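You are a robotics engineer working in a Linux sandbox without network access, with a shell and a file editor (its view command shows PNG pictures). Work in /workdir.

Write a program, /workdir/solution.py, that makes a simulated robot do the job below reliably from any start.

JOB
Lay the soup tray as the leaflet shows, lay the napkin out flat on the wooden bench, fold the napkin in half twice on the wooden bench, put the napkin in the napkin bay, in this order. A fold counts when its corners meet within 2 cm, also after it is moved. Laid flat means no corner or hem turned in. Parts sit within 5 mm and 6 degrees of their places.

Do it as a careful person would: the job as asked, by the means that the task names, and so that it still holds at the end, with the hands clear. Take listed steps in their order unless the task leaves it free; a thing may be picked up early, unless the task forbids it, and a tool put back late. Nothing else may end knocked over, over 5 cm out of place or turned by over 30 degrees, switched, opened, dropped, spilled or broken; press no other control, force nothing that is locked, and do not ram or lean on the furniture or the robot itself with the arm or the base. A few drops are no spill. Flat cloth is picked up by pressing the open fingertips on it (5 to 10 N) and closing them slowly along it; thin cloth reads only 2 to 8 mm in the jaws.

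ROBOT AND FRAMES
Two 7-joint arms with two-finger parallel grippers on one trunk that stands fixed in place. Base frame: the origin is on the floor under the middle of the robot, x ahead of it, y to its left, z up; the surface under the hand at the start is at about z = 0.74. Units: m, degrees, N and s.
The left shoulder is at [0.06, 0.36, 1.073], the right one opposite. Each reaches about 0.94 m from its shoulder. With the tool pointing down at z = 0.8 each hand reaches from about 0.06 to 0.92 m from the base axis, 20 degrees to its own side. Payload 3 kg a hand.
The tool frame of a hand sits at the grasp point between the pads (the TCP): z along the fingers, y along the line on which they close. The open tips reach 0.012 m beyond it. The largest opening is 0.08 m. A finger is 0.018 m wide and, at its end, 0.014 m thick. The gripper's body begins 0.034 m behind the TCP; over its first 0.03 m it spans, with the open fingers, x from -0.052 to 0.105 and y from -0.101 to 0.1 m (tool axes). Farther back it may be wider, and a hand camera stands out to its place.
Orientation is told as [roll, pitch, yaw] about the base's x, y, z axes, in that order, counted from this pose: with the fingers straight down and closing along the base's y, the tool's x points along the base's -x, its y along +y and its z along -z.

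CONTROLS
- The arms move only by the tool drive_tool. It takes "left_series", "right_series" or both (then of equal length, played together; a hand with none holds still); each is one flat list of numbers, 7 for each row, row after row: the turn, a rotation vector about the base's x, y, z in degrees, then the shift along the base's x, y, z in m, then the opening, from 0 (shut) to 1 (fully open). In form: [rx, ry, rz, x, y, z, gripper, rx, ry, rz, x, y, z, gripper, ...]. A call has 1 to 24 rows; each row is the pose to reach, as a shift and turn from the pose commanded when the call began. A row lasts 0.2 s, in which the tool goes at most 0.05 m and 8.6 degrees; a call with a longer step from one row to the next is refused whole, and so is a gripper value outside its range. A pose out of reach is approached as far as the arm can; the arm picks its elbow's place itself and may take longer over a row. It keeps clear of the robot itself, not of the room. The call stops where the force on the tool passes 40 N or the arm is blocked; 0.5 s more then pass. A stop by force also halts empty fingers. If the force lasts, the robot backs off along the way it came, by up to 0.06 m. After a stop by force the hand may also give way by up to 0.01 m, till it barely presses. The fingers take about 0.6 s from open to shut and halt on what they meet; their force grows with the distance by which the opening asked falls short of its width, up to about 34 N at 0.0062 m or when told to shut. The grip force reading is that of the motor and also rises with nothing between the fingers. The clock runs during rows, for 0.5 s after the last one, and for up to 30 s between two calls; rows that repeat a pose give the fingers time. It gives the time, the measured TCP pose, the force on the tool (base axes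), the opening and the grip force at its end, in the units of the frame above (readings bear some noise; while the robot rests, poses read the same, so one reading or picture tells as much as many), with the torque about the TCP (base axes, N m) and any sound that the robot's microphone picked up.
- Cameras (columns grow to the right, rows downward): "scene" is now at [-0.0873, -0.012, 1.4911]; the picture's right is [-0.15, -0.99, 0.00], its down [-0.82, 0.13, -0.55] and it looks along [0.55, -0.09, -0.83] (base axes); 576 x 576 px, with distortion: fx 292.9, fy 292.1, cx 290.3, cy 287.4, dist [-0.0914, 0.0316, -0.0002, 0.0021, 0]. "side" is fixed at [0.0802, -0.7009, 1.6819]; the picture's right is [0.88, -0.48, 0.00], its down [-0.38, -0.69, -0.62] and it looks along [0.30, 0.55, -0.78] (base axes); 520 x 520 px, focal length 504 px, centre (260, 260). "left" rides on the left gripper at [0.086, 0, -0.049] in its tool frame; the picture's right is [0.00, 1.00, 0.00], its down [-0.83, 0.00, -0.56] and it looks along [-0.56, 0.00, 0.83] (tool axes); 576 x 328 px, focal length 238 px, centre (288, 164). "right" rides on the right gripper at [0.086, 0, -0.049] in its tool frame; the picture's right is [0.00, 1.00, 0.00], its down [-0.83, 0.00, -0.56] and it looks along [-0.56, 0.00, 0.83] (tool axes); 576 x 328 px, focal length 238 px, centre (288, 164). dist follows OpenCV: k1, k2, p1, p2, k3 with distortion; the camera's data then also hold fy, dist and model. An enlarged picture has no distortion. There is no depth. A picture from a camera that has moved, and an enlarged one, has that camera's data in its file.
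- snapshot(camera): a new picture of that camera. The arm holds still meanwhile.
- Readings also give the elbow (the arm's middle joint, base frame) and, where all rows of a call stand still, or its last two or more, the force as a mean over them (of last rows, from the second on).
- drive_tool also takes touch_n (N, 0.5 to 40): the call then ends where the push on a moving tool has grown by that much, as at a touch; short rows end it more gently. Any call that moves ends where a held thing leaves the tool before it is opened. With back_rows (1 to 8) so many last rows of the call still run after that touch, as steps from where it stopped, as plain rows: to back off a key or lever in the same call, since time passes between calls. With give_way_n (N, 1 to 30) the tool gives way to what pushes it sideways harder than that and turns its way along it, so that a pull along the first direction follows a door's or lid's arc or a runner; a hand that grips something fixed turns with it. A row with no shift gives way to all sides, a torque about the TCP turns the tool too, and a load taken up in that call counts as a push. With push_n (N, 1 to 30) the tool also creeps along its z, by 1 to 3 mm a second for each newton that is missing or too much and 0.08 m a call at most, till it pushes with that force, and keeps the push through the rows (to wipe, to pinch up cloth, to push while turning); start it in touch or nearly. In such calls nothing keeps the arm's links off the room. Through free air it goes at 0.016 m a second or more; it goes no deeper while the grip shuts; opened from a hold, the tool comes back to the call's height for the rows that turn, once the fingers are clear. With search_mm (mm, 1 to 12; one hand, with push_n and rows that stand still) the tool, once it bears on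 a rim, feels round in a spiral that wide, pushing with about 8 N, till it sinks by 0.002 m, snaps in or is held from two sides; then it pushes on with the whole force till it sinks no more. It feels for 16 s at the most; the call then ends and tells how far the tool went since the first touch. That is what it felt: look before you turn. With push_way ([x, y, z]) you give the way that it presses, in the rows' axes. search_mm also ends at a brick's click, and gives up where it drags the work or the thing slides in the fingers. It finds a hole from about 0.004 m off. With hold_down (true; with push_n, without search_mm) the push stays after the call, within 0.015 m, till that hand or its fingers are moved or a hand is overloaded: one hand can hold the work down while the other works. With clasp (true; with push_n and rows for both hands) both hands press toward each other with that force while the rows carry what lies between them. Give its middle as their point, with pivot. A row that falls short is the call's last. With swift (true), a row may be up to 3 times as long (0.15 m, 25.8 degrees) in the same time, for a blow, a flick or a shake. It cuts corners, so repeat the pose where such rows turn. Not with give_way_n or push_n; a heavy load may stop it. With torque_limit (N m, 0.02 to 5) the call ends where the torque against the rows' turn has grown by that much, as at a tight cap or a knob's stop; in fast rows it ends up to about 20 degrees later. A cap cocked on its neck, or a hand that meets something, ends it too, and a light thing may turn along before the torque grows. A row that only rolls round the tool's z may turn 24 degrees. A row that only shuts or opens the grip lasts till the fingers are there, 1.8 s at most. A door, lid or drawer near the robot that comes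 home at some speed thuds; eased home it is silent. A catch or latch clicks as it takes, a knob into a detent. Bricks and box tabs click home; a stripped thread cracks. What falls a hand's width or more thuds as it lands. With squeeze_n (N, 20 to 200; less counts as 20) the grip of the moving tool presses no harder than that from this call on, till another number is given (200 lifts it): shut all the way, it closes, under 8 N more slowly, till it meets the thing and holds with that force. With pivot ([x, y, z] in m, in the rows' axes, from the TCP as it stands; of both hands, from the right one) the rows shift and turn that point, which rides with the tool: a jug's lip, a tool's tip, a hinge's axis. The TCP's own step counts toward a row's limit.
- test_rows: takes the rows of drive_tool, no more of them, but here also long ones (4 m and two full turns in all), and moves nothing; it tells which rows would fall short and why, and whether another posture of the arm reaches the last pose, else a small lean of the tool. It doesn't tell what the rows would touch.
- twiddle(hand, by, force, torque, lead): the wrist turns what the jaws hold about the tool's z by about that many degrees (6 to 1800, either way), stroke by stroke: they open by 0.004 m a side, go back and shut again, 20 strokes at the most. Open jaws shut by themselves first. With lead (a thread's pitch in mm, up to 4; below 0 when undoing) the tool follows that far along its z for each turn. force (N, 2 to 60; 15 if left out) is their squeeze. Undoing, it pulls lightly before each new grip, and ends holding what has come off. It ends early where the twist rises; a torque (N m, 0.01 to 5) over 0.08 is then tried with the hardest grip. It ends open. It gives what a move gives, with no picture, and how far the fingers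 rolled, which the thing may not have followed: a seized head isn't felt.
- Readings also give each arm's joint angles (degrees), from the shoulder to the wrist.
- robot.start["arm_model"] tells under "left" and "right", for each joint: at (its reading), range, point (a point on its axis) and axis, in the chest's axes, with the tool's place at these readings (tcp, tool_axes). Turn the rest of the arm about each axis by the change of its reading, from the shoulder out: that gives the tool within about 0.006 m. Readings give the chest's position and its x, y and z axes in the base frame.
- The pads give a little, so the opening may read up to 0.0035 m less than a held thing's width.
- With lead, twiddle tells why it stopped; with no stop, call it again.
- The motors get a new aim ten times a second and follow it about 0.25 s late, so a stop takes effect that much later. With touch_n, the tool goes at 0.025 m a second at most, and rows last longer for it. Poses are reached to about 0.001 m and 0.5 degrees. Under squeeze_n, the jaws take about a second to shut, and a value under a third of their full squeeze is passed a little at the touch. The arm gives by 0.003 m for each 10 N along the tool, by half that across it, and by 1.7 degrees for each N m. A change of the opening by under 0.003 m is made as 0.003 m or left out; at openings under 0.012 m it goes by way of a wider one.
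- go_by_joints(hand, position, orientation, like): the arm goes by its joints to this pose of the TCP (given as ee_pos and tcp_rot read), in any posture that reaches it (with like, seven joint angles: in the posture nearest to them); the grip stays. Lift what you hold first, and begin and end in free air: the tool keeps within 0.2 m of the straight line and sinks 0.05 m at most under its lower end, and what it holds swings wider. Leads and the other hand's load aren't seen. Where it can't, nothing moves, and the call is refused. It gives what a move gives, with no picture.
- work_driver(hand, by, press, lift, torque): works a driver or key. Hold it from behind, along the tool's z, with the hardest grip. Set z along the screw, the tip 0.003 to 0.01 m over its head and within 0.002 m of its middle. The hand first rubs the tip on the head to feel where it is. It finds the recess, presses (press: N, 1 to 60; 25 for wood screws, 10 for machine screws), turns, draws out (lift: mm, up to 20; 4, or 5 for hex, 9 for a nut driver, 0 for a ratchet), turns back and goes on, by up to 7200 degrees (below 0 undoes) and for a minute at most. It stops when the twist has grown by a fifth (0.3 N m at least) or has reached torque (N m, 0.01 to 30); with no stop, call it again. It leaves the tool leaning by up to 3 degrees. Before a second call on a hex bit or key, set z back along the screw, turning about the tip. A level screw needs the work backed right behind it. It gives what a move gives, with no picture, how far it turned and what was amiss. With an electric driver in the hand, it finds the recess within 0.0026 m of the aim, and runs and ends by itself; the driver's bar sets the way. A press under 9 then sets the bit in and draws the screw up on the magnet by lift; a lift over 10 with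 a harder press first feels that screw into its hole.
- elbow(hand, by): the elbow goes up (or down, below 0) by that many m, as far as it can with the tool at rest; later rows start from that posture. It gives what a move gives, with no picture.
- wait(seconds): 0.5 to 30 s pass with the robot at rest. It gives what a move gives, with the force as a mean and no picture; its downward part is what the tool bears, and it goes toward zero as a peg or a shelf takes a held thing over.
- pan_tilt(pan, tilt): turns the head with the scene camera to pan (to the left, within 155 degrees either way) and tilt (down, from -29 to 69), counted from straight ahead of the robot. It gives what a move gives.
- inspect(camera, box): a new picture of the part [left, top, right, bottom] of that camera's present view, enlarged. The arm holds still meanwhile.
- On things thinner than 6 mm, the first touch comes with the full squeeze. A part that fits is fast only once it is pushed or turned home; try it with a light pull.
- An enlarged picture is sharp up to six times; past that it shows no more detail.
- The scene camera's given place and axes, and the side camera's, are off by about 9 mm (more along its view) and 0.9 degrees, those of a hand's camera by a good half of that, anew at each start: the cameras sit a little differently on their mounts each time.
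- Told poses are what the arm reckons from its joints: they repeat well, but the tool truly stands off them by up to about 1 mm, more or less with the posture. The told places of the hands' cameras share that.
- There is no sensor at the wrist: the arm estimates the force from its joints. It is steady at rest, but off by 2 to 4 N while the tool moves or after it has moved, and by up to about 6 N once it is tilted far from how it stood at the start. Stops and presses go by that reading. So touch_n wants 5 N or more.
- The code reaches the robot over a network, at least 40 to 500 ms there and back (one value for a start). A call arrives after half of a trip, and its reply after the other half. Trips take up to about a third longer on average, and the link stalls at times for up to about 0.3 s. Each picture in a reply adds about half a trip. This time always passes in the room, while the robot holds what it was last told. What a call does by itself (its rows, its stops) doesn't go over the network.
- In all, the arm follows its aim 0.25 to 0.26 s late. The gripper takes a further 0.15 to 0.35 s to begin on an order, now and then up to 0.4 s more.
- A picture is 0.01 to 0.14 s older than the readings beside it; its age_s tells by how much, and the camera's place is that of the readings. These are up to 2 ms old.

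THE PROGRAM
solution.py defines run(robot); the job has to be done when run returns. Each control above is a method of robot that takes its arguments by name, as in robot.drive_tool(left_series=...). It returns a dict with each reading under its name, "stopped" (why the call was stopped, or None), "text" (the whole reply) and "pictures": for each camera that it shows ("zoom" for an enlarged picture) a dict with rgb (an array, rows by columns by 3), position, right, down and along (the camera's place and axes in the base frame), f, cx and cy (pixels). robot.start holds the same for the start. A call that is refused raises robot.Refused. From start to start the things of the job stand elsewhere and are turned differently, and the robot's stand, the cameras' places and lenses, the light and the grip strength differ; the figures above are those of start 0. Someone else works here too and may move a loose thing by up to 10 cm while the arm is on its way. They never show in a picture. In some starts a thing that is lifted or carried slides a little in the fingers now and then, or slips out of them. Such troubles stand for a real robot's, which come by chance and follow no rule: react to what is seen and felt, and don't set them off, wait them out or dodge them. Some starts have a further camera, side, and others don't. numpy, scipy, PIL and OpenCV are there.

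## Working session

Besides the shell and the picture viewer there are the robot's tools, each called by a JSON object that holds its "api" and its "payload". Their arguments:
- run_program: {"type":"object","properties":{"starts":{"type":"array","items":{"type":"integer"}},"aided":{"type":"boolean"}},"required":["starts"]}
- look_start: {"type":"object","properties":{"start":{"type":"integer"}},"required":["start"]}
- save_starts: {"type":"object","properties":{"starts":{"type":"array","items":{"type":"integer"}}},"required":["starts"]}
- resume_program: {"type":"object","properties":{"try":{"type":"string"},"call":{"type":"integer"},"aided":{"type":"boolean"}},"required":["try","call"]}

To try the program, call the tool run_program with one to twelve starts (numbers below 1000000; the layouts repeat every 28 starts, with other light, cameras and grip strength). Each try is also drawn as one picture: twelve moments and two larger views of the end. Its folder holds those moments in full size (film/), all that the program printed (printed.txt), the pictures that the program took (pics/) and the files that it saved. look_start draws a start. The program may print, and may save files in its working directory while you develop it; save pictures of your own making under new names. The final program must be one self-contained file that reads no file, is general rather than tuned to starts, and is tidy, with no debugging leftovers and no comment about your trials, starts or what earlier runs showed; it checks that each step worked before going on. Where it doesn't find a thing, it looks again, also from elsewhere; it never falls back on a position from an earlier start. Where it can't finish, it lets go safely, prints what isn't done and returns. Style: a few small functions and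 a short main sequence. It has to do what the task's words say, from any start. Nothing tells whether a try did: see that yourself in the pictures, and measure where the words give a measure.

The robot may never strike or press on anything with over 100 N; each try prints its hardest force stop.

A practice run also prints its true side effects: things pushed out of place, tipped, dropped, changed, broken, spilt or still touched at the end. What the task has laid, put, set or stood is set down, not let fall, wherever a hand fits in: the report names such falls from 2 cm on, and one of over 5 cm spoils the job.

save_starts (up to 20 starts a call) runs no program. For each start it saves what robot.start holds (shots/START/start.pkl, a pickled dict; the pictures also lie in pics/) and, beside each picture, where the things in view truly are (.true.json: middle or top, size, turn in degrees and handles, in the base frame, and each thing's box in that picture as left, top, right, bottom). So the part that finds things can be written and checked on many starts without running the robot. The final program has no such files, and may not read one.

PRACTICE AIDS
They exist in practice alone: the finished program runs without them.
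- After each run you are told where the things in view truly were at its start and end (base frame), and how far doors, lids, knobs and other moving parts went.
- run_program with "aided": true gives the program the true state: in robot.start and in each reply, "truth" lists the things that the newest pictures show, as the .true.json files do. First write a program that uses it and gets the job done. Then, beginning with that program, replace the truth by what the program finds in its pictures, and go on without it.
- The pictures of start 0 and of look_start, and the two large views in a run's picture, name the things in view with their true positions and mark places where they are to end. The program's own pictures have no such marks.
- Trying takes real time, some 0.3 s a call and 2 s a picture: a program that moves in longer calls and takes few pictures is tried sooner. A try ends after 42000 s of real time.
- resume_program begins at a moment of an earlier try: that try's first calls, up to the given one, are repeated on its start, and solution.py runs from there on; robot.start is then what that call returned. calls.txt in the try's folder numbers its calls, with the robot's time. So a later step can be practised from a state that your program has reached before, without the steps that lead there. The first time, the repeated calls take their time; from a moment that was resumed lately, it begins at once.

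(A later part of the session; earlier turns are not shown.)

```bash
cd /workdir && grep -n -i "force\|blocked" runs/083_start20/log.txt | head -5 | cut -c1-300; n=$(grep -n -i "force\|blocked" runs/083_start20/log.txt | head -1 | cut -d: -f1); sed -n "$((n-22)),$((n+12))p" runs/083_start20/log.txt | grep -v "again\|upright\|candidate" | cut -c1-230
```

```text
115:  go t=104.9 r=142 stopped in row 13 (right hand): the force on the tool changed by as much as was asked; the commanded pose now lies on the row's line, as far along as the tool got {'touch_n': 7} (r [0.4298 -0.2033 0.7683] [-0.1 0 65.9] err 7.6 [-0.5 -1.2 -1.6] 0 23.2)
252:  go t=314.4 r=565 stopped in row 10 (right hand): the force on the tool passed its limit at 855 N (the readings are from after the stop); the commanded pose is now the measured one {'push_n': 9} (l [0.624 0.2218 0.7543] [0.1 0.2 -174.7] err 2.4 [-0.1 -0.6 -0.3] 0.007 0) (r [0.3587 0.1984 0.7673
463:  go t=645.7 r=1589 stopped in row 8 (left hand): the force on the tool passed its limit at 41 N (the readings are from after the stop); the commanded pose is now the measured one  (l [0.3976 -0.0351 1.021] [-4.9 20.3 -20.4] err 59 [-0.4 2.2 -2.4] 0.0799 0)
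525:  go t=750.3 r=1871 stopped in row 8 (right hand): the force on the tool changed by as much as was asked; the commanded pose now lies on the row's line, as far along as the tool got {'touch_n': 5} (l [0.2432 0.3078 1.028] [-16.8 4.1 -79.9] err 25.3 [-0.1 -2.7 -0.2] 0.0029 20.2) (r [0.2761 0.1132
560:  go t=807.5 r=2040 stopped in row 5 (right hand): the force on the tool changed by as much as was asked; the commanded pose now lies on the row's line, as far along as the tool got {'touch_n': 5} (l [0.4914 0.5335 1.03] [-0.1 0 -130] err 4.4 [-2 -1.5 -0.3] 0.0022 19.8) (r [0.3075 0.3155 1.031] 
plan coaster 0.3169 ([0.4329 -0.3602 0.7685] (48 44.97 [0 -0 0]) 0.076 [0.4305 -0.2024 0.7535] 0.0001146 (66 68.04 [-0 0 0]))
  go t=88.1 r=124   (r [0.4388 -0.3536 0.8391] [0.2 9.1 47.6] err 1.4 [-0.6 -1.9 -1.6] 0.0799 0.2)
  view 18 right [60.5 6.3 -56.3 155.6 -2 27.6 -41.7]
plan coaster 0.3366 ([0.4344 -0.3594 0.7685] (54 45.09 [0 -0 0]) 0.076 [0.4305 -0.2024 0.7535] 0.0001146 (66 68.04 [-0 0 0]))
  go t=90.6 r=127   (r [0.435 -0.3591 0.7999] [0 -0.1 53.9] err 0.7 [1.1 -0.1 -1.8] 0.0761 0.1)
  go t=91.7 r=128  {'touch_n': 8} (r [0.4344 -0.3599 0.7888] [0 -0.1 53.9] err 0.6 [0.6 0 -2.1] 0.0761 0.1)
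  go t=93.3 r=129  {'touch_n': 7} (r [0.4343 -0.3591 0.7687] [-0.1 -0.1 54.4] err 0.4 [0 0.4 -0.6] 0.0761 0)
  go t=94.6 r=130   (r [0.4342 -0.3589 0.7683] [-0.1 -0.1 54.4] err 0.5 [-0.6 0.5 -0.8] 0.0619 0)
  go t=96.7 r=133   (r [0.4342 -0.3589 0.7682] [-0.1 -0.1 54.4] err 0.1 [-0.7 0.4 -0.7] 0.0571 28.7)
gripped coaster 0.0571 28.7
  go t=99.2 r=136   (r [0.4309 -0.2014 0.8249] [0.1 0.2 65.8] err 1 [1.4 -2.2 -1.8] 0.0571 29.2)
  view 19 right [63.2 10 -36 154.6 18.6 18.4 -55.9]
  local [0.4003 -0.0986 270.8] q 0.86  ((0.401 -0.097 0.751) -90)
  go t=101.7 r=140 stopped in row 3 (right hand): the held thing left the tool; the commanded pose is now the measured one {'touch_n': 8} (r [0.4294 -0.2043 0.7897] [-0.1 0 65.9] err 1.3 [-1 -1.3 -2.3] 0.047 0.1)
  go t=104.9 r=142 stopped in row 13 (right hand): the force on the tool changed by as much as was asked; the commanded pose now lies on the row's line, as far along as the tool got {'touch_n': 7} (r [0.4298 -0.2033 0.7683] [-0.1 
set down coaster 0.003613 [0 -0.0002 0.0036]
  go t=115.9 r=156   (r [0.4298 -0.2033 0.7684] [-0.1 0 65.9] err 0.1 [-0.3 -1.5 -1.7] 0.0221 0)
  go t=117.0 r=157   (r [0.4299 -0.2033 0.7926] [-0.1 -0.1 66] err 0.7 [0.4 0.7 -3.4] 0.0221 0)
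  go t=120.1 r=161   (r [0.4461 -0.2213 0.9097] [-0.1 9.3 133] err 0.7 [-1.2 -0.2 1.4] 0.0221 0)
  view 20 right [59.2 -9.1 -40 155.1 -28.5 31.2 -89.2]
  go t=123.8 r=165   (r [0.4157 -0.2225 0.9095] [0.2 8.8 52.8] err 0.7 [-0.6 -1.3 -1.9] 0.0221 0)
  view 21 right [55.3 -9.5 -34 153.5 -14.2 43 -19.7]
  go t=127.6 r=170   (r [0.4077 -0.1916 0.9084] [0 9.1 -26.8] err 1.1 [0.7 -1.3 -0.6] 0.0221 0)
  view 22 right [52.4 -8.9 -29.4 154.3 4.1 39.4 47]
  measured coaster [0.4281 -0.2045 0.7535] tilt 0.0 m 0.42 c -0.13 (moved [-1.6 -1.3 0]) true err [22.1 -13.5 -140.5] tilt 9
  go t=132.4 r=176   (r [0.4297 -0.3037 1.059] [0 9 90] err 0.5 [1.1 -0.4 -0.9] 0.0221 0)
```

```bash
cd /workdir && wc -l part/* && ls runs | tail -15
```

```text
    69 part/10_basics.py
    98 part/20_views.py
   164 part/25_arms.py
   126 part/30_tray.py
    93 part/40_ware.py
   162 part/45_find.py
   238 part/50_bench.py
   228 part/60_laying.py
   101 part/70_napkin.py
   248 part/80_holding.py
   201 part/82_spreading.py
   200 part/85_folding.py
    39 part/90_main.py
  1967 total
081_start8
081_start9
082_start1
083_start0
083_start1
083_start11
083_start12
083_start13
083_start15
083_start20
083_start21
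083_start22
083_start3
083_start5
083_start7
```

```bash
cd /workdir && cat part/10_basics* part/20_views* part/25_arms*
```

```text
"""Lay the soup tray, then spread the napkin, fold it twice and put it in the napkin bay."""
import contextlib
import copy
import itertools

import cv2
import numpy as np
from scipy.ndimage import gaussian_filter1d, map_coordinates, maximum_filter1d, uniform_filter1d
from scipy.optimize import least_squares
from scipy.spatial.transform import Rotation as Rot

BENCH = 0.74
UP = np.array([0.0, 0.0, 1.0])
DOWN = np.diag([-1.0, 1.0, -1.0])
HANDS = ("left", "right")


class Unfinished(Exception):
    """A step that could not be done."""


def require(condition, trouble):
    if not condition:
        raise Unfinished(trouble)


# ---------------------------------------------------------------- geometry

def unit(v):
    return v / (np.linalg.norm(v, axis=-1, keepdims=True) + 1e-12)


def at(xy, z):
    return np.array([xy[0], xy[1], z])


def heading(v):
    return np.degrees(np.arctan2(v[1], v[0]))


def towards(degrees):
    return np.array([np.cos(np.radians(degrees)), np.sin(np.radians(degrees))])


def turn(axis, degrees):
    return Rot.from_rotvec(unit(np.asarray(axis, float)) * degrees, degrees=True).as_matrix()


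def angle(a, b):
    return np.degrees(np.arccos(np.clip(unit(a) @ unit(b), -1, 1)))


def swing(a, b):
    """The smallest rotation that takes direction a to direction b."""
    axis = np.cross(a, b)
    return turn(axis if np.linalg.norm(axis) > 1e-9 else np.cross(a, [0.6, 0.8, 0.01]), angle(a, b))


def tool(yaw, pitch=0.0):
    """Fingers down, the camera towards yaw + 180; pitch raises the camera's side."""
    return turn(UP, yaw) @ turn([0, 1, 0], pitch) @ DOWN


def distance(a, b):
    return np.linalg.norm(np.subtract(a[:2], b[:2]))


def ramp(values, low, high):
    return np.clip((values - low) / (high - low), 0, 1)


# ---------------------------------------------------------------- pictures

class View:
    """A picture and its camera; mount is the camera's offset (turn, shift) in its own axes.

    tint holds log(red / green) and log(green / blue) less those of the bench's wood, light the log brightness.
    """

    def __init__(self, picture, mount=np.zeros(6), wood=(0.22, 0.35)):
        self.picture = picture
        self.rgb = picture["rgb"].astype(np.float32)
        self.smooth = cv2.GaussianBlur(self.rgb, (0, 0), 0.7)
        self.told = Rot.from_matrix([picture[k] for k in ("right", "down", "along")]).as_matrix()
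        self.free = np.ones(self.rgb.shape[:2], np.uint8)
        logs = np.log(cv2.GaussianBlur(self.rgb, (0, 0), 1.0) + 6)
        self.tint = logs[..., :2] - logs[..., 1:] - wood
        self.light = logs.mean(2) - np.percentile(logs.mean(2), 70)
        self.remount(mount)

    def remount(self, mount):
        self.eye = self.picture["position"] + mount[3:] @ self.told
        self.axes = Rot.from_rotvec(-mount[:3]).as_matrix() @ self.told

    def project(self, points):
        q = (points - self.eye) @ self.axes.T
        return q[..., :2] / np.maximum(q[..., 2:], 1e-3) * self.picture["f"] + [self.picture["cx"], self.picture["cy"]]

    def sample(self, image, pixels):
        """The image's values at these pixels, zero outside the picture."""
        flat = (pixels - 0.5).astype(np.float32).reshape(-1, pixels.shape[-2] if pixels.ndim > 2 else 1, 2)
        return cv2.remap(image, flat, None, cv2.INTER_LINEAR).reshape(pixels.shape[:-1] + image.shape[2:])

    def sees(self, points):
        return self.sample(self.free, self.project(points)) > 0

    def cover(self, points, grow=0):
        """The pixels within the points' hull, grown by so many pixels."""
        mask = np.zeros_like(self.free)
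        points = points[(points - self.eye) @ self.axes[2] > 0.015]
        if len(points):
            hull = cv2.convexHull(np.int32(np.clip(self.project(points), -4000, 4000)))
            cv2.fillConvexPoly(mask, hull, 1)
            if grow:
                cv2.polylines(mask, [hull], True, 1, 2 * grow)
        return mask

    def without(self, pieces):
        """The same view with these pieces masked out."""
        view = copy.copy(self)
        for piece in pieces:
            view.free = view.free & ~self.cover(piece.skin(), 2)
        return view

    def scale(self, points):
        """Pixels for each metre at these points."""
        return self.picture["f"] / np.maximum((points - self.eye) @ self.axes[2], 0.02)


class Edges:
    """Where a model's edges show in a view, sought along their normals within reach (m)."""

    def __init__(self, view, points, tangents, outward, reach, contrast):
        pixels = view.project(points)
        along = unit(view.project(points + 1e-4 * tangents) - pixels)
        normal = along[:, ::-1] * [1, -1]
        normal *= np.sign(((view.project(points + 1e-4 * outward) - pixels) * normal).sum(1) + 1e-12)[:, None]
        span = max(1.5, reach * np.median(view.scale(points)))
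        steps = np.linspace(-span, span, 2 * int(min(3 * span, 24)) + 1)
        line = pixels[:, None] + steps[:, None] * normal[:, None]
        gap = max(0.8, span / 12) * normal[:, None]
        step = contrast(view.sample(view.smooth, line - gap), view.sample(view.smooth, line + gap))
        best = np.clip((step * (1 - 0.4 * (steps / span) ** 2)).argmax(1), 1, len(steps) - 2)
        before, peak, after = (step[np.arange(len(best)), best + k] for k in (-1, 0, 1))
        summit = np.clip((after - before) / (2 * np.maximum(2 * peak - before - after, 1e-6)), -1, 1)
        self.view, self.normal = view, normal
        self.found = pixels + (steps[best] + summit * (steps[1] - steps[0]))[:, None] * normal
        self.shown = view.sample(view.free, line[:, [0, -1]]).all(1)
        self.weight = np.clip(peak, 0, 1) * self.shown

    def misses(self, points):
        """How far, in pixels, the points lie from the edges that were found."""
        return ((self.view.project(points) - self.found) * self.normal).sum(1)


def darker_inside(inner, outer):
    return (outer - inner).sum(-1) / 45


def much_darker_inside(inner, outer):
    return np.log((outer.sum(-1) + 25) / (inner.sum(-1) + 25)) / 0.3


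def any_change(inner, outer):
    change = np.log((outer + 50) / (inner + 50))
    light = change.mean(-1, keepdims=True)
    return np.sqrt((light[..., 0] / 0.1) ** 2 + (((change - light) / 0.04) ** 2).sum(-1))


# ---------------------------------------------------------------- the arms

SHOULDER = {"left": np.array([0.06, 0.36, 1.073]), "right": np.array([0.06, -0.36, 1.073])}
LENS, SIGHT = np.array([0.086, 0.0, -0.049]), unit(np.array([-0.56, 0.0, 0.83]))
FULLY_OPEN = 0.08


def box(low, high, pitch=0.012):
    return np.array(list(itertools.product(*(np.linspace(a, b, int((b - a) / pitch) + 2) for a, b in zip(low, high)))))


BODY = np.vstack([box((-0.021, -0.102, -0.036), (0.021, 0.102, -0.035)), box((-0.02, -0.1, -0.105), (0.02, 0.1, -0.06), 0.04),
                  box((-0.053, -0.017, -0.08), (-0.03, 0.017, -0.035), 0.02), box((0.07, -0.016, -0.07), (0.104, 0.016, -0.042), 0.02),
                  box((-0.045, -0.045, -0.15), (0.045, 0.045, -0.11), 0.05), box((-0.08, -0.08, -0.24), (0.08, 0.08, -0.17), 0.08)])
FINGER = np.vstack([box((-0.009, 0, -0.008), (0.009, 0.014, 0.012), 0.007), box((-0.01, 0.008, -0.035), (0.01, 0.026, -0.024), 0.01)])


def fingers(opening):
    return [(FINGER + [0, opening / 2, 0]) * [1, side, 1] for side in (-1, 1)]


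def hand_points(opening):
    return np.vstack([BODY, *fingers(opening)])


def yaw_and_lean(hand, position, rotation):
    """The tool's yaw, taken within the range of the arm's last joint, that range's middle, and the tool's lean."""
    lean = swing(-UP, rotation[:, 2])
    middle = heading(position - 0.2 * rotation[:, 2] - SHOULDER[hand]) + (45 if hand == "right" else -45)
    yaw = middle + (heading(-(lean.T @ rotation)[:, 0]) - middle + 180) % 360 - 180
    return yaw, middle, Rot.from_matrix(lean).as_rotvec()


def stretch(hand, position, rotation):
    """How near the elbow is to fully bent or fully straight: 0 is easy, from 1 on the pose is out of reach."""
    wrist = position - 0.207 * rotation[:, 2] - SHOULDER[hand]
    along = wrist @ rotation[:, 2]
    span = np.hypot(along, np.linalg.norm(wrist - along * rotation[:, 2]) - 0.088)
    return max(0, (0.29 - span) / 0.06, (span - 0.64) / 0.065)


def strain(hand, position, rotation):
    """The same for the elbow and the last joint together."""
    yaw, middle, _ = yaw_and_lean(hand, position, rotation)
    return max(stretch(hand, position, rotation), (abs(yaw - middle) - 100) / 45)


def eased(hand, position, rotation):
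    """The pose, leant towards or away from the shoulder as far as it takes to bring it well within reach."""
    across = np.cross(UP, position - SHOULDER[hand])
    for lean in sorted(range(-40, 41, 2), key=abs):
        if stretch(hand, position, turn(across, lean) @ rotation) < 0.75:
            return position, turn(across, lean) @ rotation
    return position, rotation


def between(hand, start, end, shares):
    """Poses on the way from start to end, turning the way round that the last joint allows."""
    (yaw0, _, lean0), (yaw1, _, lean1) = yaw_and_lean(hand, *start[:2]), yaw_and_lean(hand, *end[:2])
    return [(start[0] + s * (end[0] - start[0]),
             Rot.from_rotvec(lean0 + s * (lean1 - lean0)).as_matrix() @ tool(yaw0 + s * (yaw1 - yaw0))) for s in shares]


def viewpoint(target, span, yaw, slant):
    """The tool's pose from which its camera looks at target, slant degrees off straight down."""
    rotation = tool(yaw, 34 - slant)
    return target - rotation @ (span * SIGHT + LENS), rotation


def as_rows(origin, way):
    """The numbers for drive_tool that lead from the origin's pose through these (position, rotation, opening)."""
    return [float(value) for position, rotation, opening in way for value in (
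        *Rot.from_matrix(rotation @ origin[1].T).as_rotvec(degrees=True), *(position - origin[0]), np.clip(opening / FULLY_OPEN, 0, 1))]


class Arms:
    """The robot, its latest readings and what has been learnt of its hand cameras."""

    def __init__(self, robot):
        self.robot, self.state, self.misses = robot, dict(robot.start), 0
        self.opening = {hand: FULLY_OPEN for hand in HANDS}
        self.mount = {hand: np.zeros(6) for hand in HANDS}
        self.wood = {hand: np.array([0.22, 0.35]) for hand in HANDS}

    def pose(self, hand):
        rotation = Rot.from_euler("xyz", self.state[hand + "_tcp_rot"], degrees=True).as_matrix() @ DOWN
        return np.array(self.state[hand + "_ee_pos"]), rotation

    def width(self, hand):
        return self.state[hand + "_gripper_width"]

    def path(self, goals, step, rows):
        """Rows of (position, rotation, opening) for each hand; None in a goal keeps what was before."""
        now = {hand: (*self.pose(hand), self.opening[hand]) for hand in goals[0]}
        path = {hand: [] for hand in now}
        for goal in goals:
            ends = {hand: tuple(a if b is None else b for a, b in itertools.zip_longest(now[hand], goal[hand])) for hand in now}
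            count = rows
            for hand in now:
                sweep = [Rot.from_matrix(r) for _, r in between(hand, now[hand], ends[hand], np.linspace(0, 1, 7))]
                degrees = 6 * max(np.degrees((a.inv() * b).magnitude()) for a, b in zip(sweep, sweep[1:]))
                count = max(count, int(degrees / 8) + 1, int(np.linalg.norm(ends[hand][0] - now[hand][0]) / step) + 1)
            shares = np.arange(1, count + 1) / count
            for hand in now:
                openings = now[hand][2] + shares * (ends[hand][2] - now[hand][2])
                path[hand] += [(*p, o) for p, o in zip(between(hand, now[hand], ends[hand], shares), openings)]
            now = ends
        return path

    def go(self, *goals, step=0.045, rows=1, hold=0, **options):
        """Drive through the goals, each {hand: (position, rotation, opening)}. Returns why it stopped, or None."""
        path = {hand: way + way[-1:] * hold for hand, way in self.path(goals, step, rows).items()}
        origin = {hand: self.pose(hand) for hand in path}
        for first in range(0, len(next(iter(path.values()))), 24):
            series = {}
            for hand, way in path.items():
                part = way[first:first + 24]
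                series[hand + "_series"] = as_rows(origin[hand], part)
                origin[hand], self.opening[hand] = part[-1][:2], part[-1][2]
            self.state.update(self.robot.drive_tool(**series, **options))
            note_move(self, path, origin, options)  # DEV
            if self.state["stopped"]:
                return self.state["stopped"]
            if "push_n" not in options and not all(self.is_at(hand, *origin[hand]) for hand in path):
                return "fell short"
        return None

    def shut(self, hands):
        """Shut the fingers till they grip with their full force."""
        for _ in range(4):
            if not self.go({hand: (None, None, 0.0) for hand in hands}, hold=2) and all(
                    self.state[hand + "_grip_force"] > 15 for hand in hands):
                return

    def is_at(self, hand, position, rotation):
        here, turned = self.pose(hand)
        return np.linalg.norm(here - position) < 0.008 and Rot.from_matrix(turned @ rotation.T).magnitude() < 0.06

    def repose(self, hand, position, rotation):
        """Go by the joints, through free air, into the arm's natural posture for this pose."""
        yaw, middle, _ = yaw_and_lean(hand, position, rotation)
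        side = 1 if hand == "right" else -1
        like = [side * (middle - side * 45), 10, 0, 125, 0, 45, side * (middle - yaw) - 45]
        try:
            self.state.update(self.robot.go_by_joints(
                hand=hand, position=position.tolist(), like=[float(joint) for joint in like],
                orientation=Rot.from_matrix(rotation @ DOWN).as_euler("xyz", degrees=True).tolist()))
            note("repose", hand, position, self.state[hand + "_joint angles"])  # DEV
        except self.robot.Refused:
            note("repose refused", hand, position)  # DEV
            return False
        return self.is_at(hand, position, rotation)

    def look(self, hand, part=None):
        """A picture by this hand's camera, or an enlarged part of one, with its own fingers masked out."""
        reply = self.robot.snapshot(camera=hand) if part is None else self.robot.inspect(camera=hand, box=part)
        view = View(reply["pictures"][hand if part is None else "zoom"], self.mount[hand], self.wood[hand])
        position, rotation = self.pose(hand)
        for finger in fingers(self.width(hand)):
            view.free &= ~view.cover(finger @ rotation.T + position, 7)
        note_view(self, hand, reply, view)  # DEV
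        return view
```

```bash
cd /workdir && cat part/50_bench.py part/60_laying.py
```

```text
# ---------------------------------------------------------------- the bench and what stands on it

CELL, CORNER, CELLS = 0.002, np.array([-0.1, -1.0]), (650, 950)
MARGINS = (0.004, 0.007, 0.011, 0.018)
COUNTS = {"lid": 1, "bowl": 1, "tumbler": 1, "stand": 1, "coaster": 1, "shaker": 1, "dish": 3}
WARE, REST = (0.48, -0.47), {"left": np.array([0.42, 0.56, 1.02]), "right": np.array([0.42, -0.56, 1.02])}


def cells(points):
    index = np.clip(np.rint((np.asarray(points)[..., :2] - CORNER) / CELL).astype(int), 0, np.subtract(CELLS, 1))
    return index[..., 0], index[..., 1]


def disc(radius):
    reach = int(radius / CELL + 0.5)
    return np.uint8(np.hypot(*np.mgrid[-reach:reach + 1, -reach:reach + 1]) <= radius / CELL + 0.3)


def tray_points(tray):
    tops = [box((x0, y0, height), (x1, y1, height), 0.003) for x0, y0, x1, y1, height in WALLS]
    points = np.vstack([*tops, box((-0.16, -0.145, 0), (0.16, 0.145, 0), 0.005), TRAY_EDGES[:, [0, 1, 4]]])
    return np.c_[on_tray(tray, points), FLOOR + points[:, 2]]


def leaflet_body(leaflet):
    """The leaflet's sloping face and the prop behind it."""
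    across, up, _ = box((-0.21, 0, 0), (0.21, 0.4, 0), 0.005).T
    points = leaflet_points(leaflet[None], across, up)[0]
    return np.c_[points[:, :2], np.minimum(points[:, 2], BENCH + 0.267)]


def moved_with(piece, before, after):
    """The piece after the tray under it has gone from one pose to the other."""
    return piece.within(at(before, 0), turn(UP, before[2])).moved(at(after, 0), turn(UP, after[2]))


class Relief:
    """The height of what stands on the bench, cell by cell, grown sideways by each of the margins."""

    def __init__(self, ground_heights, points):
        heights = ground_heights.copy()
        np.maximum.at(heights, cells(points), points[:, 2])
        self.grown = np.array([cv2.dilate(heights, disc(margin)) for margin in MARGINS])

    def rise(self, points):
        """For each margin, how far the points would have to rise to be clear."""
        return (self.grown[(slice(None), *cells(points))] - points[:, 2]).max(1)

    def crowding(self, points):
        return np.dot(self.rise(points) > -0.001, (20, 3, 1, 0.3))


class Bench:
    """Where everything was last seen, and the moves that keep clear of it. held is the piece in the right tool's frame."""

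    def __init__(self, arms):
        self.arms, self.tray, self.leaflet, self.held, self.front, self.left = arms, None, None, None, None, None
        self.pieces, self.vacated = [], []
        self.heights = np.full(CELLS, BENCH, np.float32)
        for shoulder in SHOULDER.values():
            cv2.circle(self.heights, tuple(int(k) for k in cells(shoulder)[::-1]), int(0.11 / CELL), 1.15, -1)

    def relief(self, without=None):
        points = [np.zeros((0, 3))] + [piece.skin() for piece in self.pieces if piece is not without]
        points += [] if self.tray is None else [tray_points(self.tray)]
        points += [] if self.leaflet is None else [leaflet_body(self.leaflet)]
        return Relief(self.heights, np.vstack(points))

    def room(self, xy):
        """Whether a piece can stand here, as far as the bench's edges, the leaflet and the clutter go."""
        ahead, across = in_tray(self.leaflet, xy)
        on_bench = xy[0] > self.front + 0.012 and xy[1] < self.left - 0.012
        return on_bench and self.heights[cells(xy)] < BENCH + 0.02 and not (-0.005 < ahead < 0.25 and abs(across) < 0.21)

    def is_on_tray(self, xy):
        return np.all(abs(in_tray(self.tray, xy)) < [0.16, 0.145])

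    def levels(self, xy):
        """The heights of what a piece may stand on here."""
        return (FLOOR,) if self.is_on_tray(xy) else (BENCH, BENCH + 0.01)

    def route(self, hand, position, rotation):
        """Poses that lead up, across at the lowest safe height, and down to this pose."""
        relief, start = self.relief(), self.arms.pose(hand)
        solid = np.vstack([hand_points(self.arms.width(hand))] + ([self.held.skin()] if self.held and hand == "right" else []))
        yaws = [yaw_and_lean(hand, *pose)[0] for pose in (start, (position, rotation))]
        count = int(max(np.linalg.norm(position - start[0]) / 0.04, abs(yaws[1] - yaws[0]) / 6.5)) + 2
        straight = between(hand, start, (position, rotation), np.linspace(0, 1, count))
        level, way = BENCH, straight
        for _ in range(2):
            rises = [(p[2], relief.rise(solid @ r.T + p)[-1] + 0.015) for p, r in way]
            level = max([level] + [z + rise for z, rise in rises if rise > 0])
            way = [eased(hand, at(p, max(p[2], level)), r) for p, r in straight]
        return way[int(start[0][2] > level):] + [(position, rotation)] * int(position[2] < level)

    def travel(self, hand, position, rotation, opening=None):
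        """Move over everything on the bench to this pose, or as near to it as the arm comes with ease."""
        for _ in range(3):
            way = self.route(hand, position, rotation)
            stopped = self.arms.go(*({hand: (*pose, opening if k else None)} for k, pose in enumerate(way, len(way) == 1)))
            if not stopped or "left the tool" in stopped:
                return
            here, turned = self.arms.pose(hand)
            self.arms.go({hand: eased(hand, at(here, max(here[2], BENCH + 0.22)), turned)})
            self.arms.repose(hand, *eased(hand, at(position, max(position[2], BENCH + 0.24)), rotation))
        raise Unfinished(f"the {hand} arm cannot get to {np.round(position, 2)}")

    def rest(self, hand):
        self.travel(hand, REST[hand], tool(0), FULLY_OPEN)

    def look(self, hand):
        return self.arms.look(hand).without([self.held.moved(*self.arms.pose("right"))] if self.held else [])

    def view(self, hand, xy, span, yaw, slant, z=BENCH):
        """A picture of this place from so far away, or from as near to that as the arm gets."""
        target = at(xy, z)
        position, rotation = viewpoint(target, span, yaw, slant)
        leans = [turn(np.cross(UP, target - SHOULDER[hand]), lean) for lean in sorted(range(-30, 31, 2), key=abs)]
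        pose = min(((target + lean @ (position - target), lean @ rotation) for lean in leans), key=lambda pose: max(stretch(hand, *pose), 0.74))
        with contextlib.suppress(Unfinished):
            self.travel(hand, *pose, None if self.held else FULLY_OPEN)
        return self.look(hand)

    def set_tray(self, tray):
        """Take this for the tray's pose; what stands on it has gone along."""
        self.pieces = [moved_with(p, self.tray, tray) if self.is_on_tray(p.middle) else p for p in self.pieces]
        self.tray = tray

    def find_tray(self, hand):
        """Find the tray, and by it this camera's true place on its mount and the colour of the bench's wood."""
        arms, side = self.arms, 1 if hand == "right" else -1
        for xy in ((0.45, -0.05), (0.45, -0.25), (0.45, 0.1), (0.38, -0.1)):
            overview = self.view(hand, xy, 0.48, 0, 0)
            tray, _, quality = fit_tray(search_tray(overview), [overview])
            note("tray searched", tray, quality)  # DEV
            if quality > 0.3:
                self.set_tray(tray)
                yaw = heading(at(tray, 0) - SHOULDER[hand])
                views = [overview] + [self.view(hand, tray, span, yaw + side * a, slant) for span, a, slant in ((0.34, 60, 15), (0.26, -90, 20))]
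                views = [view.without(self.pieces) for view in views]
                tray, mount, quality = fit_tray(tray, views, arms.mount[hand], (0.014, 0.01, 0.006, 0.003, 0.002))
                note_tray("tray", tray, quality, mount)  # DEV
                if quality > 0.5:
                    self.set_tray(tray)
                    arms.mount[hand], arms.wood[hand] = mount, arms.wood[hand] + wood_tint(overview, tray)
                    return
        raise Unfinished("the tray was not found")

    def find_edges(self):
        """Where the bench ends in front and on the left: lines that two views agree on, with no bright wood beyond."""
        corner, step, rises = np.array([0.18, self.tray[1] + 0.26]), np.repeat([-1.0, 1.0], 4), []
        for middle in ((0.25, 0.1), (0.32, 0.18)):
            view = self.view("left", corner + middle, 0.45, 0, 0)
            wood = ground(view, ramp(view.tint.sum(2), -0.2, 0) * ramp(view.light, -1.4, -0.4), BENCH, corner, (170, 260), CELL)
            rises.append([np.correlate(np.median(wood[:110, :130], axis=1), step), np.correlate(np.median(wood[90:], axis=0), -step)])
        self.front, self.left = corner + CELL * np.array([np.minimum(*rise).argmax() + 4 for rise in zip(*rises)])
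        note("edges", self.front, self.left)  # DEV

    def follow_tray(self, hand, view):
        """Bring the tray's pose up to date by this view, or seek the tray anew if it has been moved."""
        tray, _, quality = fit_tray(self.tray, [view.without(self.pieces)], reaches=(0.005, 0.002, 0.001), slack=(0.002, 0.002, 0.3))
        note_tray("local", tray, quality)  # DEV
        if quality > 0.45:
            self.set_tray(tray)
        else:
            self.find_tray(hand)

    def find_leaflet(self):
        self.leaflet = search_leaflet([self.view("right", (0.72, y), 0.5, yaw, 42) for y, yaw in ((-0.02, 0), (-0.2, 0))])
        note_leaflet(self.leaflet)  # DEV

    def note_clutter(self, views):
        """Enter the tableware's board and the cloth that lies about, both more yellow than the bench."""
        for yellow, z, top in ((0.14, 0.01, 0.01), (0.44, 0.03, 0.06)):
            seen = [ground(view, view.free, BENCH + z, CORNER, CELLS, CELL) for view in views]
            shown = [ground(view, view.free & (view.tint[..., 1] > yellow), BENCH + z, CORNER, CELLS, CELL) for view in views]
            patch = cv2.morphologyEx(np.uint8(sum(shown) > 0.6 * sum(seen)), cv2.MORPH_OPEN, disc(0.012))
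            self.heights = np.maximum(self.heights, BENCH + top * patch.astype(np.float32))

    def missing(self):
        return {kind: count - have for kind, count in COUNTS.items() if (have := sum(p.kind == kind for p in self.pieces)) < count}

    def find_pieces(self, near):
        """Look round this place, then over the rest of the bench, till every piece is found."""
        places = [(near, 0.42, 0), (near, 0.32, 35), (WARE, 0.42, 20), (self.tray, 0.42, 0), ((0.6, -0.55), 0.42, 0),
                  ((0.4, -0.65), 0.42, 0), ((0.45, 0.1), 0.42, 35)]
        for xy, span, yaw in places:
            if not self.missing():
                return
            views = [self.view("right", xy, span, yaw + a, slant) for a, slant in ((90, 25), (0, 0), (-70, 25))]
            self.note_clutter(views)
            for kind, count in self.missing().items():
                self.pieces += search_pieces(kind, count, views, self, xy, 1.6 * span)
        if self.missing():
            raise Unfinished("not found: " + ", ".join(self.missing()))

    def beside(self, piece):
        """The pieces but this one and those that it stands on or under."""
        return [other for other in self.pieces if distance(other.middle, piece.middle) > 0.02]

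    def seen_again(self, piece, view):
        """The piece as this view shows it, or None if it is no longer about there."""
        view = view.without(self.beside(piece))
        fit = fit_piece(piece, [view], SLIDING, (0.005, 0.003, 0.002))
        fit.colour = coloured_share(fit, [view])
        note_piece("again", fit, piece)  # DEV
        return fit if convincing(fit, expected=True) and np.linalg.norm(fit.middle - piece.middle) < 0.012 else None

    def refresh(self, piece, view):
        """The piece as this view shows it. If that leaves doubt, it is measured or sought, and None is returned."""
        seen = self.seen_again(piece, view)
        if seen and (piece.measured or (convincing(seen) and distance(seen.middle, piece.middle) < 0.004 and piece.tilt() < 1)):
            self.pieces[self.pieces.index(piece)] = seen
            return seen
        return self.measure(piece)

    def check_pieces(self, view, pieces):
        """Seek again those of these pieces that this view should show where they were, and does not."""
        self.seek([piece for piece in pieces
                   if view.without(self.beside(piece)).sees(piece.skin()).mean() > 0.7 and not self.seen_again(piece, view)])

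    def measure(self, piece):
        """Fit the piece anew from three sides, or else seek it."""
        yaw = heading(piece.middle - SHOULDER["right"]) + 30
        views = [self.view("right", piece.middle, 0.24, yaw + a, 25, piece.middle[2]).without(self.beside(piece)) for a in (80, 0, -80)]
        fit = best_fit(piece.kind, piece.middle, [piece.lowest()], views)
        note_piece("measured", fit, piece)  # DEV
        if convincing(fit, expected=distance(fit.middle, piece.middle) < 0.006):
            self.pieces[self.pieces.index(piece)], fit.measured = fit, True
        else:
            self.seek([piece])

    def seek(self, gone):
        self.pieces = [piece for piece in self.pieces if piece not in gone]
        if gone:
            self.find_pieces(gone[0].middle)


# ---------------------------------------------------------------- laying the tray

# The width of what the pads hold of each piece, and where they may hold it: how high above the foot, how far off the axis.
WIDTHS = {"coaster": 0.058, "stand": 0.007, "bowl": 0.007, "lid": 0.026, "dish": 0.051, "shaker": 0.034, "tumbler": 0.055}
HOLDS = {"coaster": [(0.0135, 0), (0.016, 0)], "stand": [(0.021, 0.0415), (0.021, -0.0415)], "bowl": [(0.053, 0.048), (0.053, -0.048)],
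         "lid": [(0.036, 0)], "dish": [(0.028, 0)], "shaker": [(0.030, 0), (0.020, 0)], "tumbler": [(0.055, 0), (0.040, 0)]}
BOWL_WALL_SLOPE = 5
# The leaflet's steps: the piece, the ring that it goes in or over, and the height of its foot above the tray's floor.
LAYING = [("coaster", "coaster", 0), ("stand", "stand", 0), ("bowl", "stand", 0.0045), ("lid", "stand", 0.0605),
          ("dish", "dish 1", 0), ("dish", "dish 2", 0), ("dish", "dish 3", 0), ("shaker", "shaker", 0), ("tumbler", "coaster", 0.010)]


def place_of(bench, step):
    """The piece as it is to stand: over its ring, drawn a little towards what it stands on."""
    kind, ring, height = step
    middle = on_tray(bench.tray, RINGS[ring])
    below = [p.middle[:2] for p in bench.pieces if p.kind != kind and p.lowest() < FLOOR + height and distance(p.middle, middle) < 0.005]
    return Piece(kind, at(np.mean([middle] + below[-1:], axis=0), FLOOR + height + SHAPES[kind].height / 2))


def is_in_place(piece, place):
    return piece.kind == place.kind and np.linalg.norm(piece.middle - place.middle) < 0.004 and piece.tilt() < 4.5


def grip_pose(piece, hold, lean, spin):
    """The tool's pose with its pads on the piece, turned by spin round its axis and by lean round the closing line."""
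    height, offset = hold
    level = piece.axes @ tool(spin)
    rotation = level @ turn([1, 0, 0], np.sign(offset) * BOWL_WALL_SLOPE * (piece.kind == "bowl")) @ turn([0, 1, 0], lean)
    return piece.level(height) + offset * level[:, 1] - 0.005 * rotation[:, 2], rotation


def best_spin(relief, piece, hold, lean, play):
    """The cost, pose and opening of the best way round to hold the piece like this."""
    best = (np.inf, None, None)
    for spin in range(0, 360, 6):
        position, rotation = grip_pose(piece, hold, lean, spin)
        slope, steep = abs(angle(rotation[:, 1], UP) - 90), angle(rotation[:, 2], -UP)
        if slope < 20 and steep < 52:
            effort = max(strain("right", position + height * UP, rotation) for height in (0, 0.02))
            for gap in play:
                opening = min(WIDTHS[piece.kind] + gap, FULLY_OPEN)
                cost = relief.crowding(hand_points(opening) @ rotation.T + position) + (play[0] - gap) / 0.008
                cost += 2 * effort ** 2 + 20 * (effort > 1) + slope / 8 + (steep / 30) ** 2
                cost += abs(np.subtract(*yaw_and_lean("right", position, rotation)[:2])) / 300
                best = min(best, (cost, (position, rotation), opening), key=lambda option: option[0])
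    return best


def plan_move(bench, piece, places, leans):
    """The cheapest way to take the piece to one of these (cost, place): cost, grip, opening, place and last pose."""
    relief, holds, best = bench.relief(without=piece), HOLDS[piece.kind], (40,)
    grips = [(*best_spin(relief, piece, hold, lean, (0.018, 0.010)), hold, lean) for hold in holds for lean in leans]
    for cost, grip, opening, hold, lean in sorted(grips, key=lambda option: option[0]):
        cost += hold[0] != holds[0][0]
        for extra, place in places:
            if cost + extra < best[0]:
                more, pose, _ = best_spin(relief, place, hold, lean, (0.009,))
                best = min(best, (cost + extra + more, grip, opening, place, pose), key=lambda plan: plan[0])
    return best


def spare_places(bench, piece):
    """Free places, each with its cost, where the piece can be stood up, stood up all but a little, or laid down anew."""
    relief, places = bench.relief(without=piece), []
    for spot in [*bench.vacated, at(on_tray(bench.tray, BAY), FLOOR)]:
        axes = [(0, UP)] + [(tip / 6, turn(at(towards(a), 0), tip) @ UP) for tip in (8, 16) for a in range(0, 360, 45)]
        axes += [(13, turn(UP, a) @ piece.axis) for a in range(0, 360, 45) if distance(piece.middle, spot) > 0.05]
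        for cost, axis in axes:
            place = Piece(piece.kind, spot, axis)
            place = Piece(piece.kind, spot + (spot[2] - place.lowest()) * UP, axis)
            if relief.rise(place.skin() + 0.005 * UP)[2] < 0:
                places.append((cost, place))
    return sorted(places, key=lambda option: option[0])


def choose_move(bench, piece, place):
    plan = plan_move(bench, piece, [(0, place)], range(-36, 37, 6) if piece.tilt() > 30 else (0, -12, 12, -24, 24))
    if plan[0] > 12:
        plan = min(plan, plan_move(bench, piece, spare_places(bench, piece), range(-132, 133, 12)), key=lambda plan: plan[0])
    note("plan", piece.kind, plan[0], plan[1:] and (plan[1][0], yaw_and_lean("right", *plan[1]), plan[2], plan[3].middle, plan[3].tilt(), yaw_and_lean("right", *plan[4])))  # DEV
    if plan[0] > 24:
        raise Unfinished(f"there is no room to take hold of the {piece.kind}")
    return plan[1:]


def close_view(bench, piece, rotation):
    """Look at the piece from close by, with the hand turned as for the grip."""
    yaw = yaw_and_lean("right", piece.middle, rotation)[0]
    span = 0.13 + piece.shape.radius
    poses = [viewpoint(piece.middle, span, yaw, slant) for slant in (25, 15, 35, 5, 45)]
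    relief = bench.relief()
    pose = min(poses, key=lambda pose: max(stretch("right", *pose), 0.75) + relief.crowding(hand_points(FULLY_OPEN) @ pose[1].T + pose[0]))
    lift = max(0, relief.rise(hand_points(FULLY_OPEN) @ pose[1].T + pose[0])[-1] + 0.016)
    bench.travel("right", pose[0] + lift * UP, pose[1], FULLY_OPEN)
    return bench.arms.look("right")


def descend(arms, hand, position, rotation, beyond=0.0):
    """Go gently down to this pose, or till something is touched. Returns how far above it the tool stopped."""
    arms.go({hand: (position - beyond * UP, rotation)}, step=0.002 if beyond else 0.005, touch_n=7)
    return arms.pose(hand)[0][2] - position[2]


def has_hold(arms, kind):
    return abs(arms.width("right") - WIDTHS[kind] + 0.001) < min(0.006, 0.6 * WIDTHS[kind])


def let_go(arms, opening):
    """Open the fingers and draw them up clear of the piece."""
    position, rotation = arms.pose("right")
    arms.go({"right": (position, rotation, opening)}, rows=2, hold=2)
    arms.go({"right": (position + 0.025 * unit(UP - (UP @ rotation[:, 1]) * rotation[:, 1]), rotation)}, step=0.015)


def pick(bench, piece, grip, opening):
    """Take hold of the piece, and tell whether that worked."""
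    arms, (position, rotation) = bench.arms, grip
    way_in = unit(UP - (UP @ rotation[:, 1]) * rotation[:, 1])
    depth = (piece.skin() @ way_in).max() - position @ way_in + 0.02
    bench.travel("right", *eased("right", position + (depth + 0.015) * way_in, rotation), opening)
    arms.go({"right": (position + 0.02 * way_in, rotation, opening)}, step=0.02, touch_n=8)
    if not arms.is_at("right", position + 0.02 * way_in, rotation) or descend(arms, "right", position, rotation) > 0.005:
        let_go(arms, opening)
        return False
    held = piece.within(position + rotation @ ((arms.pose("right")[0] - position) @ rotation * [1, 0, 1]), rotation)
    arms.go({"right": (None, None, WIDTHS[piece.kind] + 0.004)})
    arms.shut(["right"])
    note("gripped", piece.kind, arms.width("right"), arms.state["right_grip_force"])  # DEV
    if not has_hold(arms, piece.kind):
        let_go(arms, opening)
        return False
    bench.pieces.remove(piece)
    bench.held = held
    if piece.kind == "lid" and piece.tilt() < 1 and not bench.is_on_tray(piece.middle):
        bench.vacated.append(piece.level(0))
    return True


def pose_for(held, place, rotation):
    """The tool's pose, turned about like this, that has the held piece in this place."""
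    rotation = swing(rotation @ held.axis, place.axis) @ rotation
    return place.middle - rotation @ held.middle, rotation


def put(bench, place, rotation):
    """Carry the held piece to its place, by the tray as seen on arrival, and set it down.

    Returns the piece as it should stand now, or None if it was lost, and whether it went all the way down.
    """
    arms, held, goes_on_tray = bench.arms, bench.held, bench.is_on_tray(place.middle)
    for _ in range(3):
        position, rotation = pose_for(held, place, rotation)
        bench.travel("right", *eased("right", position + 0.06 * UP, rotation))
        before = bench.tray
        if goes_on_tray and has_hold(arms, held.kind):
            bench.follow_tray("right", bench.look("right"))
            place = moved_with(place, before, bench.tray)
        if not has_hold(arms, held.kind):
            bench.held = None
            return None, False
        if distance(before, bench.tray) < 0.01:
            break
    position, rotation = pose_for(held, place, rotation)
    arms.go({"right": (position + 0.025 * UP, rotation)}, step=0.02, hold=1, touch_n=8)
    short = descend(arms, "right", position, rotation, 0.004)
    note("set down", held.kind, short, arms.pose("right")[0] - position)  # DEV
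    bench.held, lost = None, not has_hold(arms, held.kind)
    let_go(arms, min(WIDTHS[held.kind] + 0.009, FULLY_OPEN))
    if 1 < place.tilt() < 30:
        return Piece(place.kind, at(place.level(0), place.lowest() + place.shape.height / 2)), False
    return place, abs(short) < 0.0025 and place.tilt() < 1 and not lost


def move_piece(bench, piece, place):
    """One try at taking the piece to its place. Afterwards the bench knows where it is."""
    grip, *_ = choose_move(bench, piece, place)
    piece = bench.refresh(piece, close_view(bench, piece, grip[1]))
    if not piece:
        return
    grip, opening, target, (_, rotation) = choose_move(bench, piece, place)
    if not pick(bench, piece, grip, opening):
        return bench.measure(piece)
    placed, seated = put(bench, target, rotation)
    if not placed:
        return bench.find_pieces((bench.arms.pose("right")[0] + piece.middle) / 2)
    bench.pieces.append(placed)
    seen = seated and bench.seen_again(placed, close_view(bench, placed, rotation))
    if seen and distance(seen.middle, placed.middle) < 0.003:
        bench.pieces[-1] = seen
    else:
        bench.measure(placed)


def lay_piece(bench, step):
    """One step of the leaflet, tried till the piece is seen in its place."""
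    def nearest():
        earlier = [place_of(bench, other) for other in LAYING[:LAYING.index(step)] if other[0] == step[0]]
        loose = [p for p in bench.pieces if p.kind == step[0] and all(distance(p.middle, q.middle) > 0.015 for q in earlier)]
        return min(loose, key=lambda piece: distance(piece.middle, place_of(bench, step).middle))

    for tries in itertools.count():
        if is_in_place(nearest(), place_of(bench, step)):
            return
        if tries == 10:
            raise Unfinished(f"the {step[0]} could not be put in its place")
        bench.check_pieces(bench.view("right", nearest().middle, 0.33, 20, 5), [p for p in bench.pieces if not bench.is_on_tray(p.middle)])
        move_piece(bench, nearest(), place_of(bench, step))


def check_tray(bench):
    """Look over the laid tray, and lay again what no longer stands in its place."""
    view = bench.view("right", bench.tray, 0.36, heading(at(bench.tray, 0) - SHOULDER["right"]), 10)
    bench.follow_tray("right", view)
    for piece in [piece for piece in bench.pieces if piece.kind in ("lid", "dish", "shaker", "tumbler")]:
        seen = bench.seen_again(piece, view)
        if piece in bench.pieces and not (seen and distance(seen.middle, piece.middle) < 0.004):
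            bench.measure(piece)
    for step in LAYING:
        lay_piece(bench, step)


def lay_tray(bench):
    for step in LAYING:
        lay_piece(bench, step)
    check_tray(bench)
```

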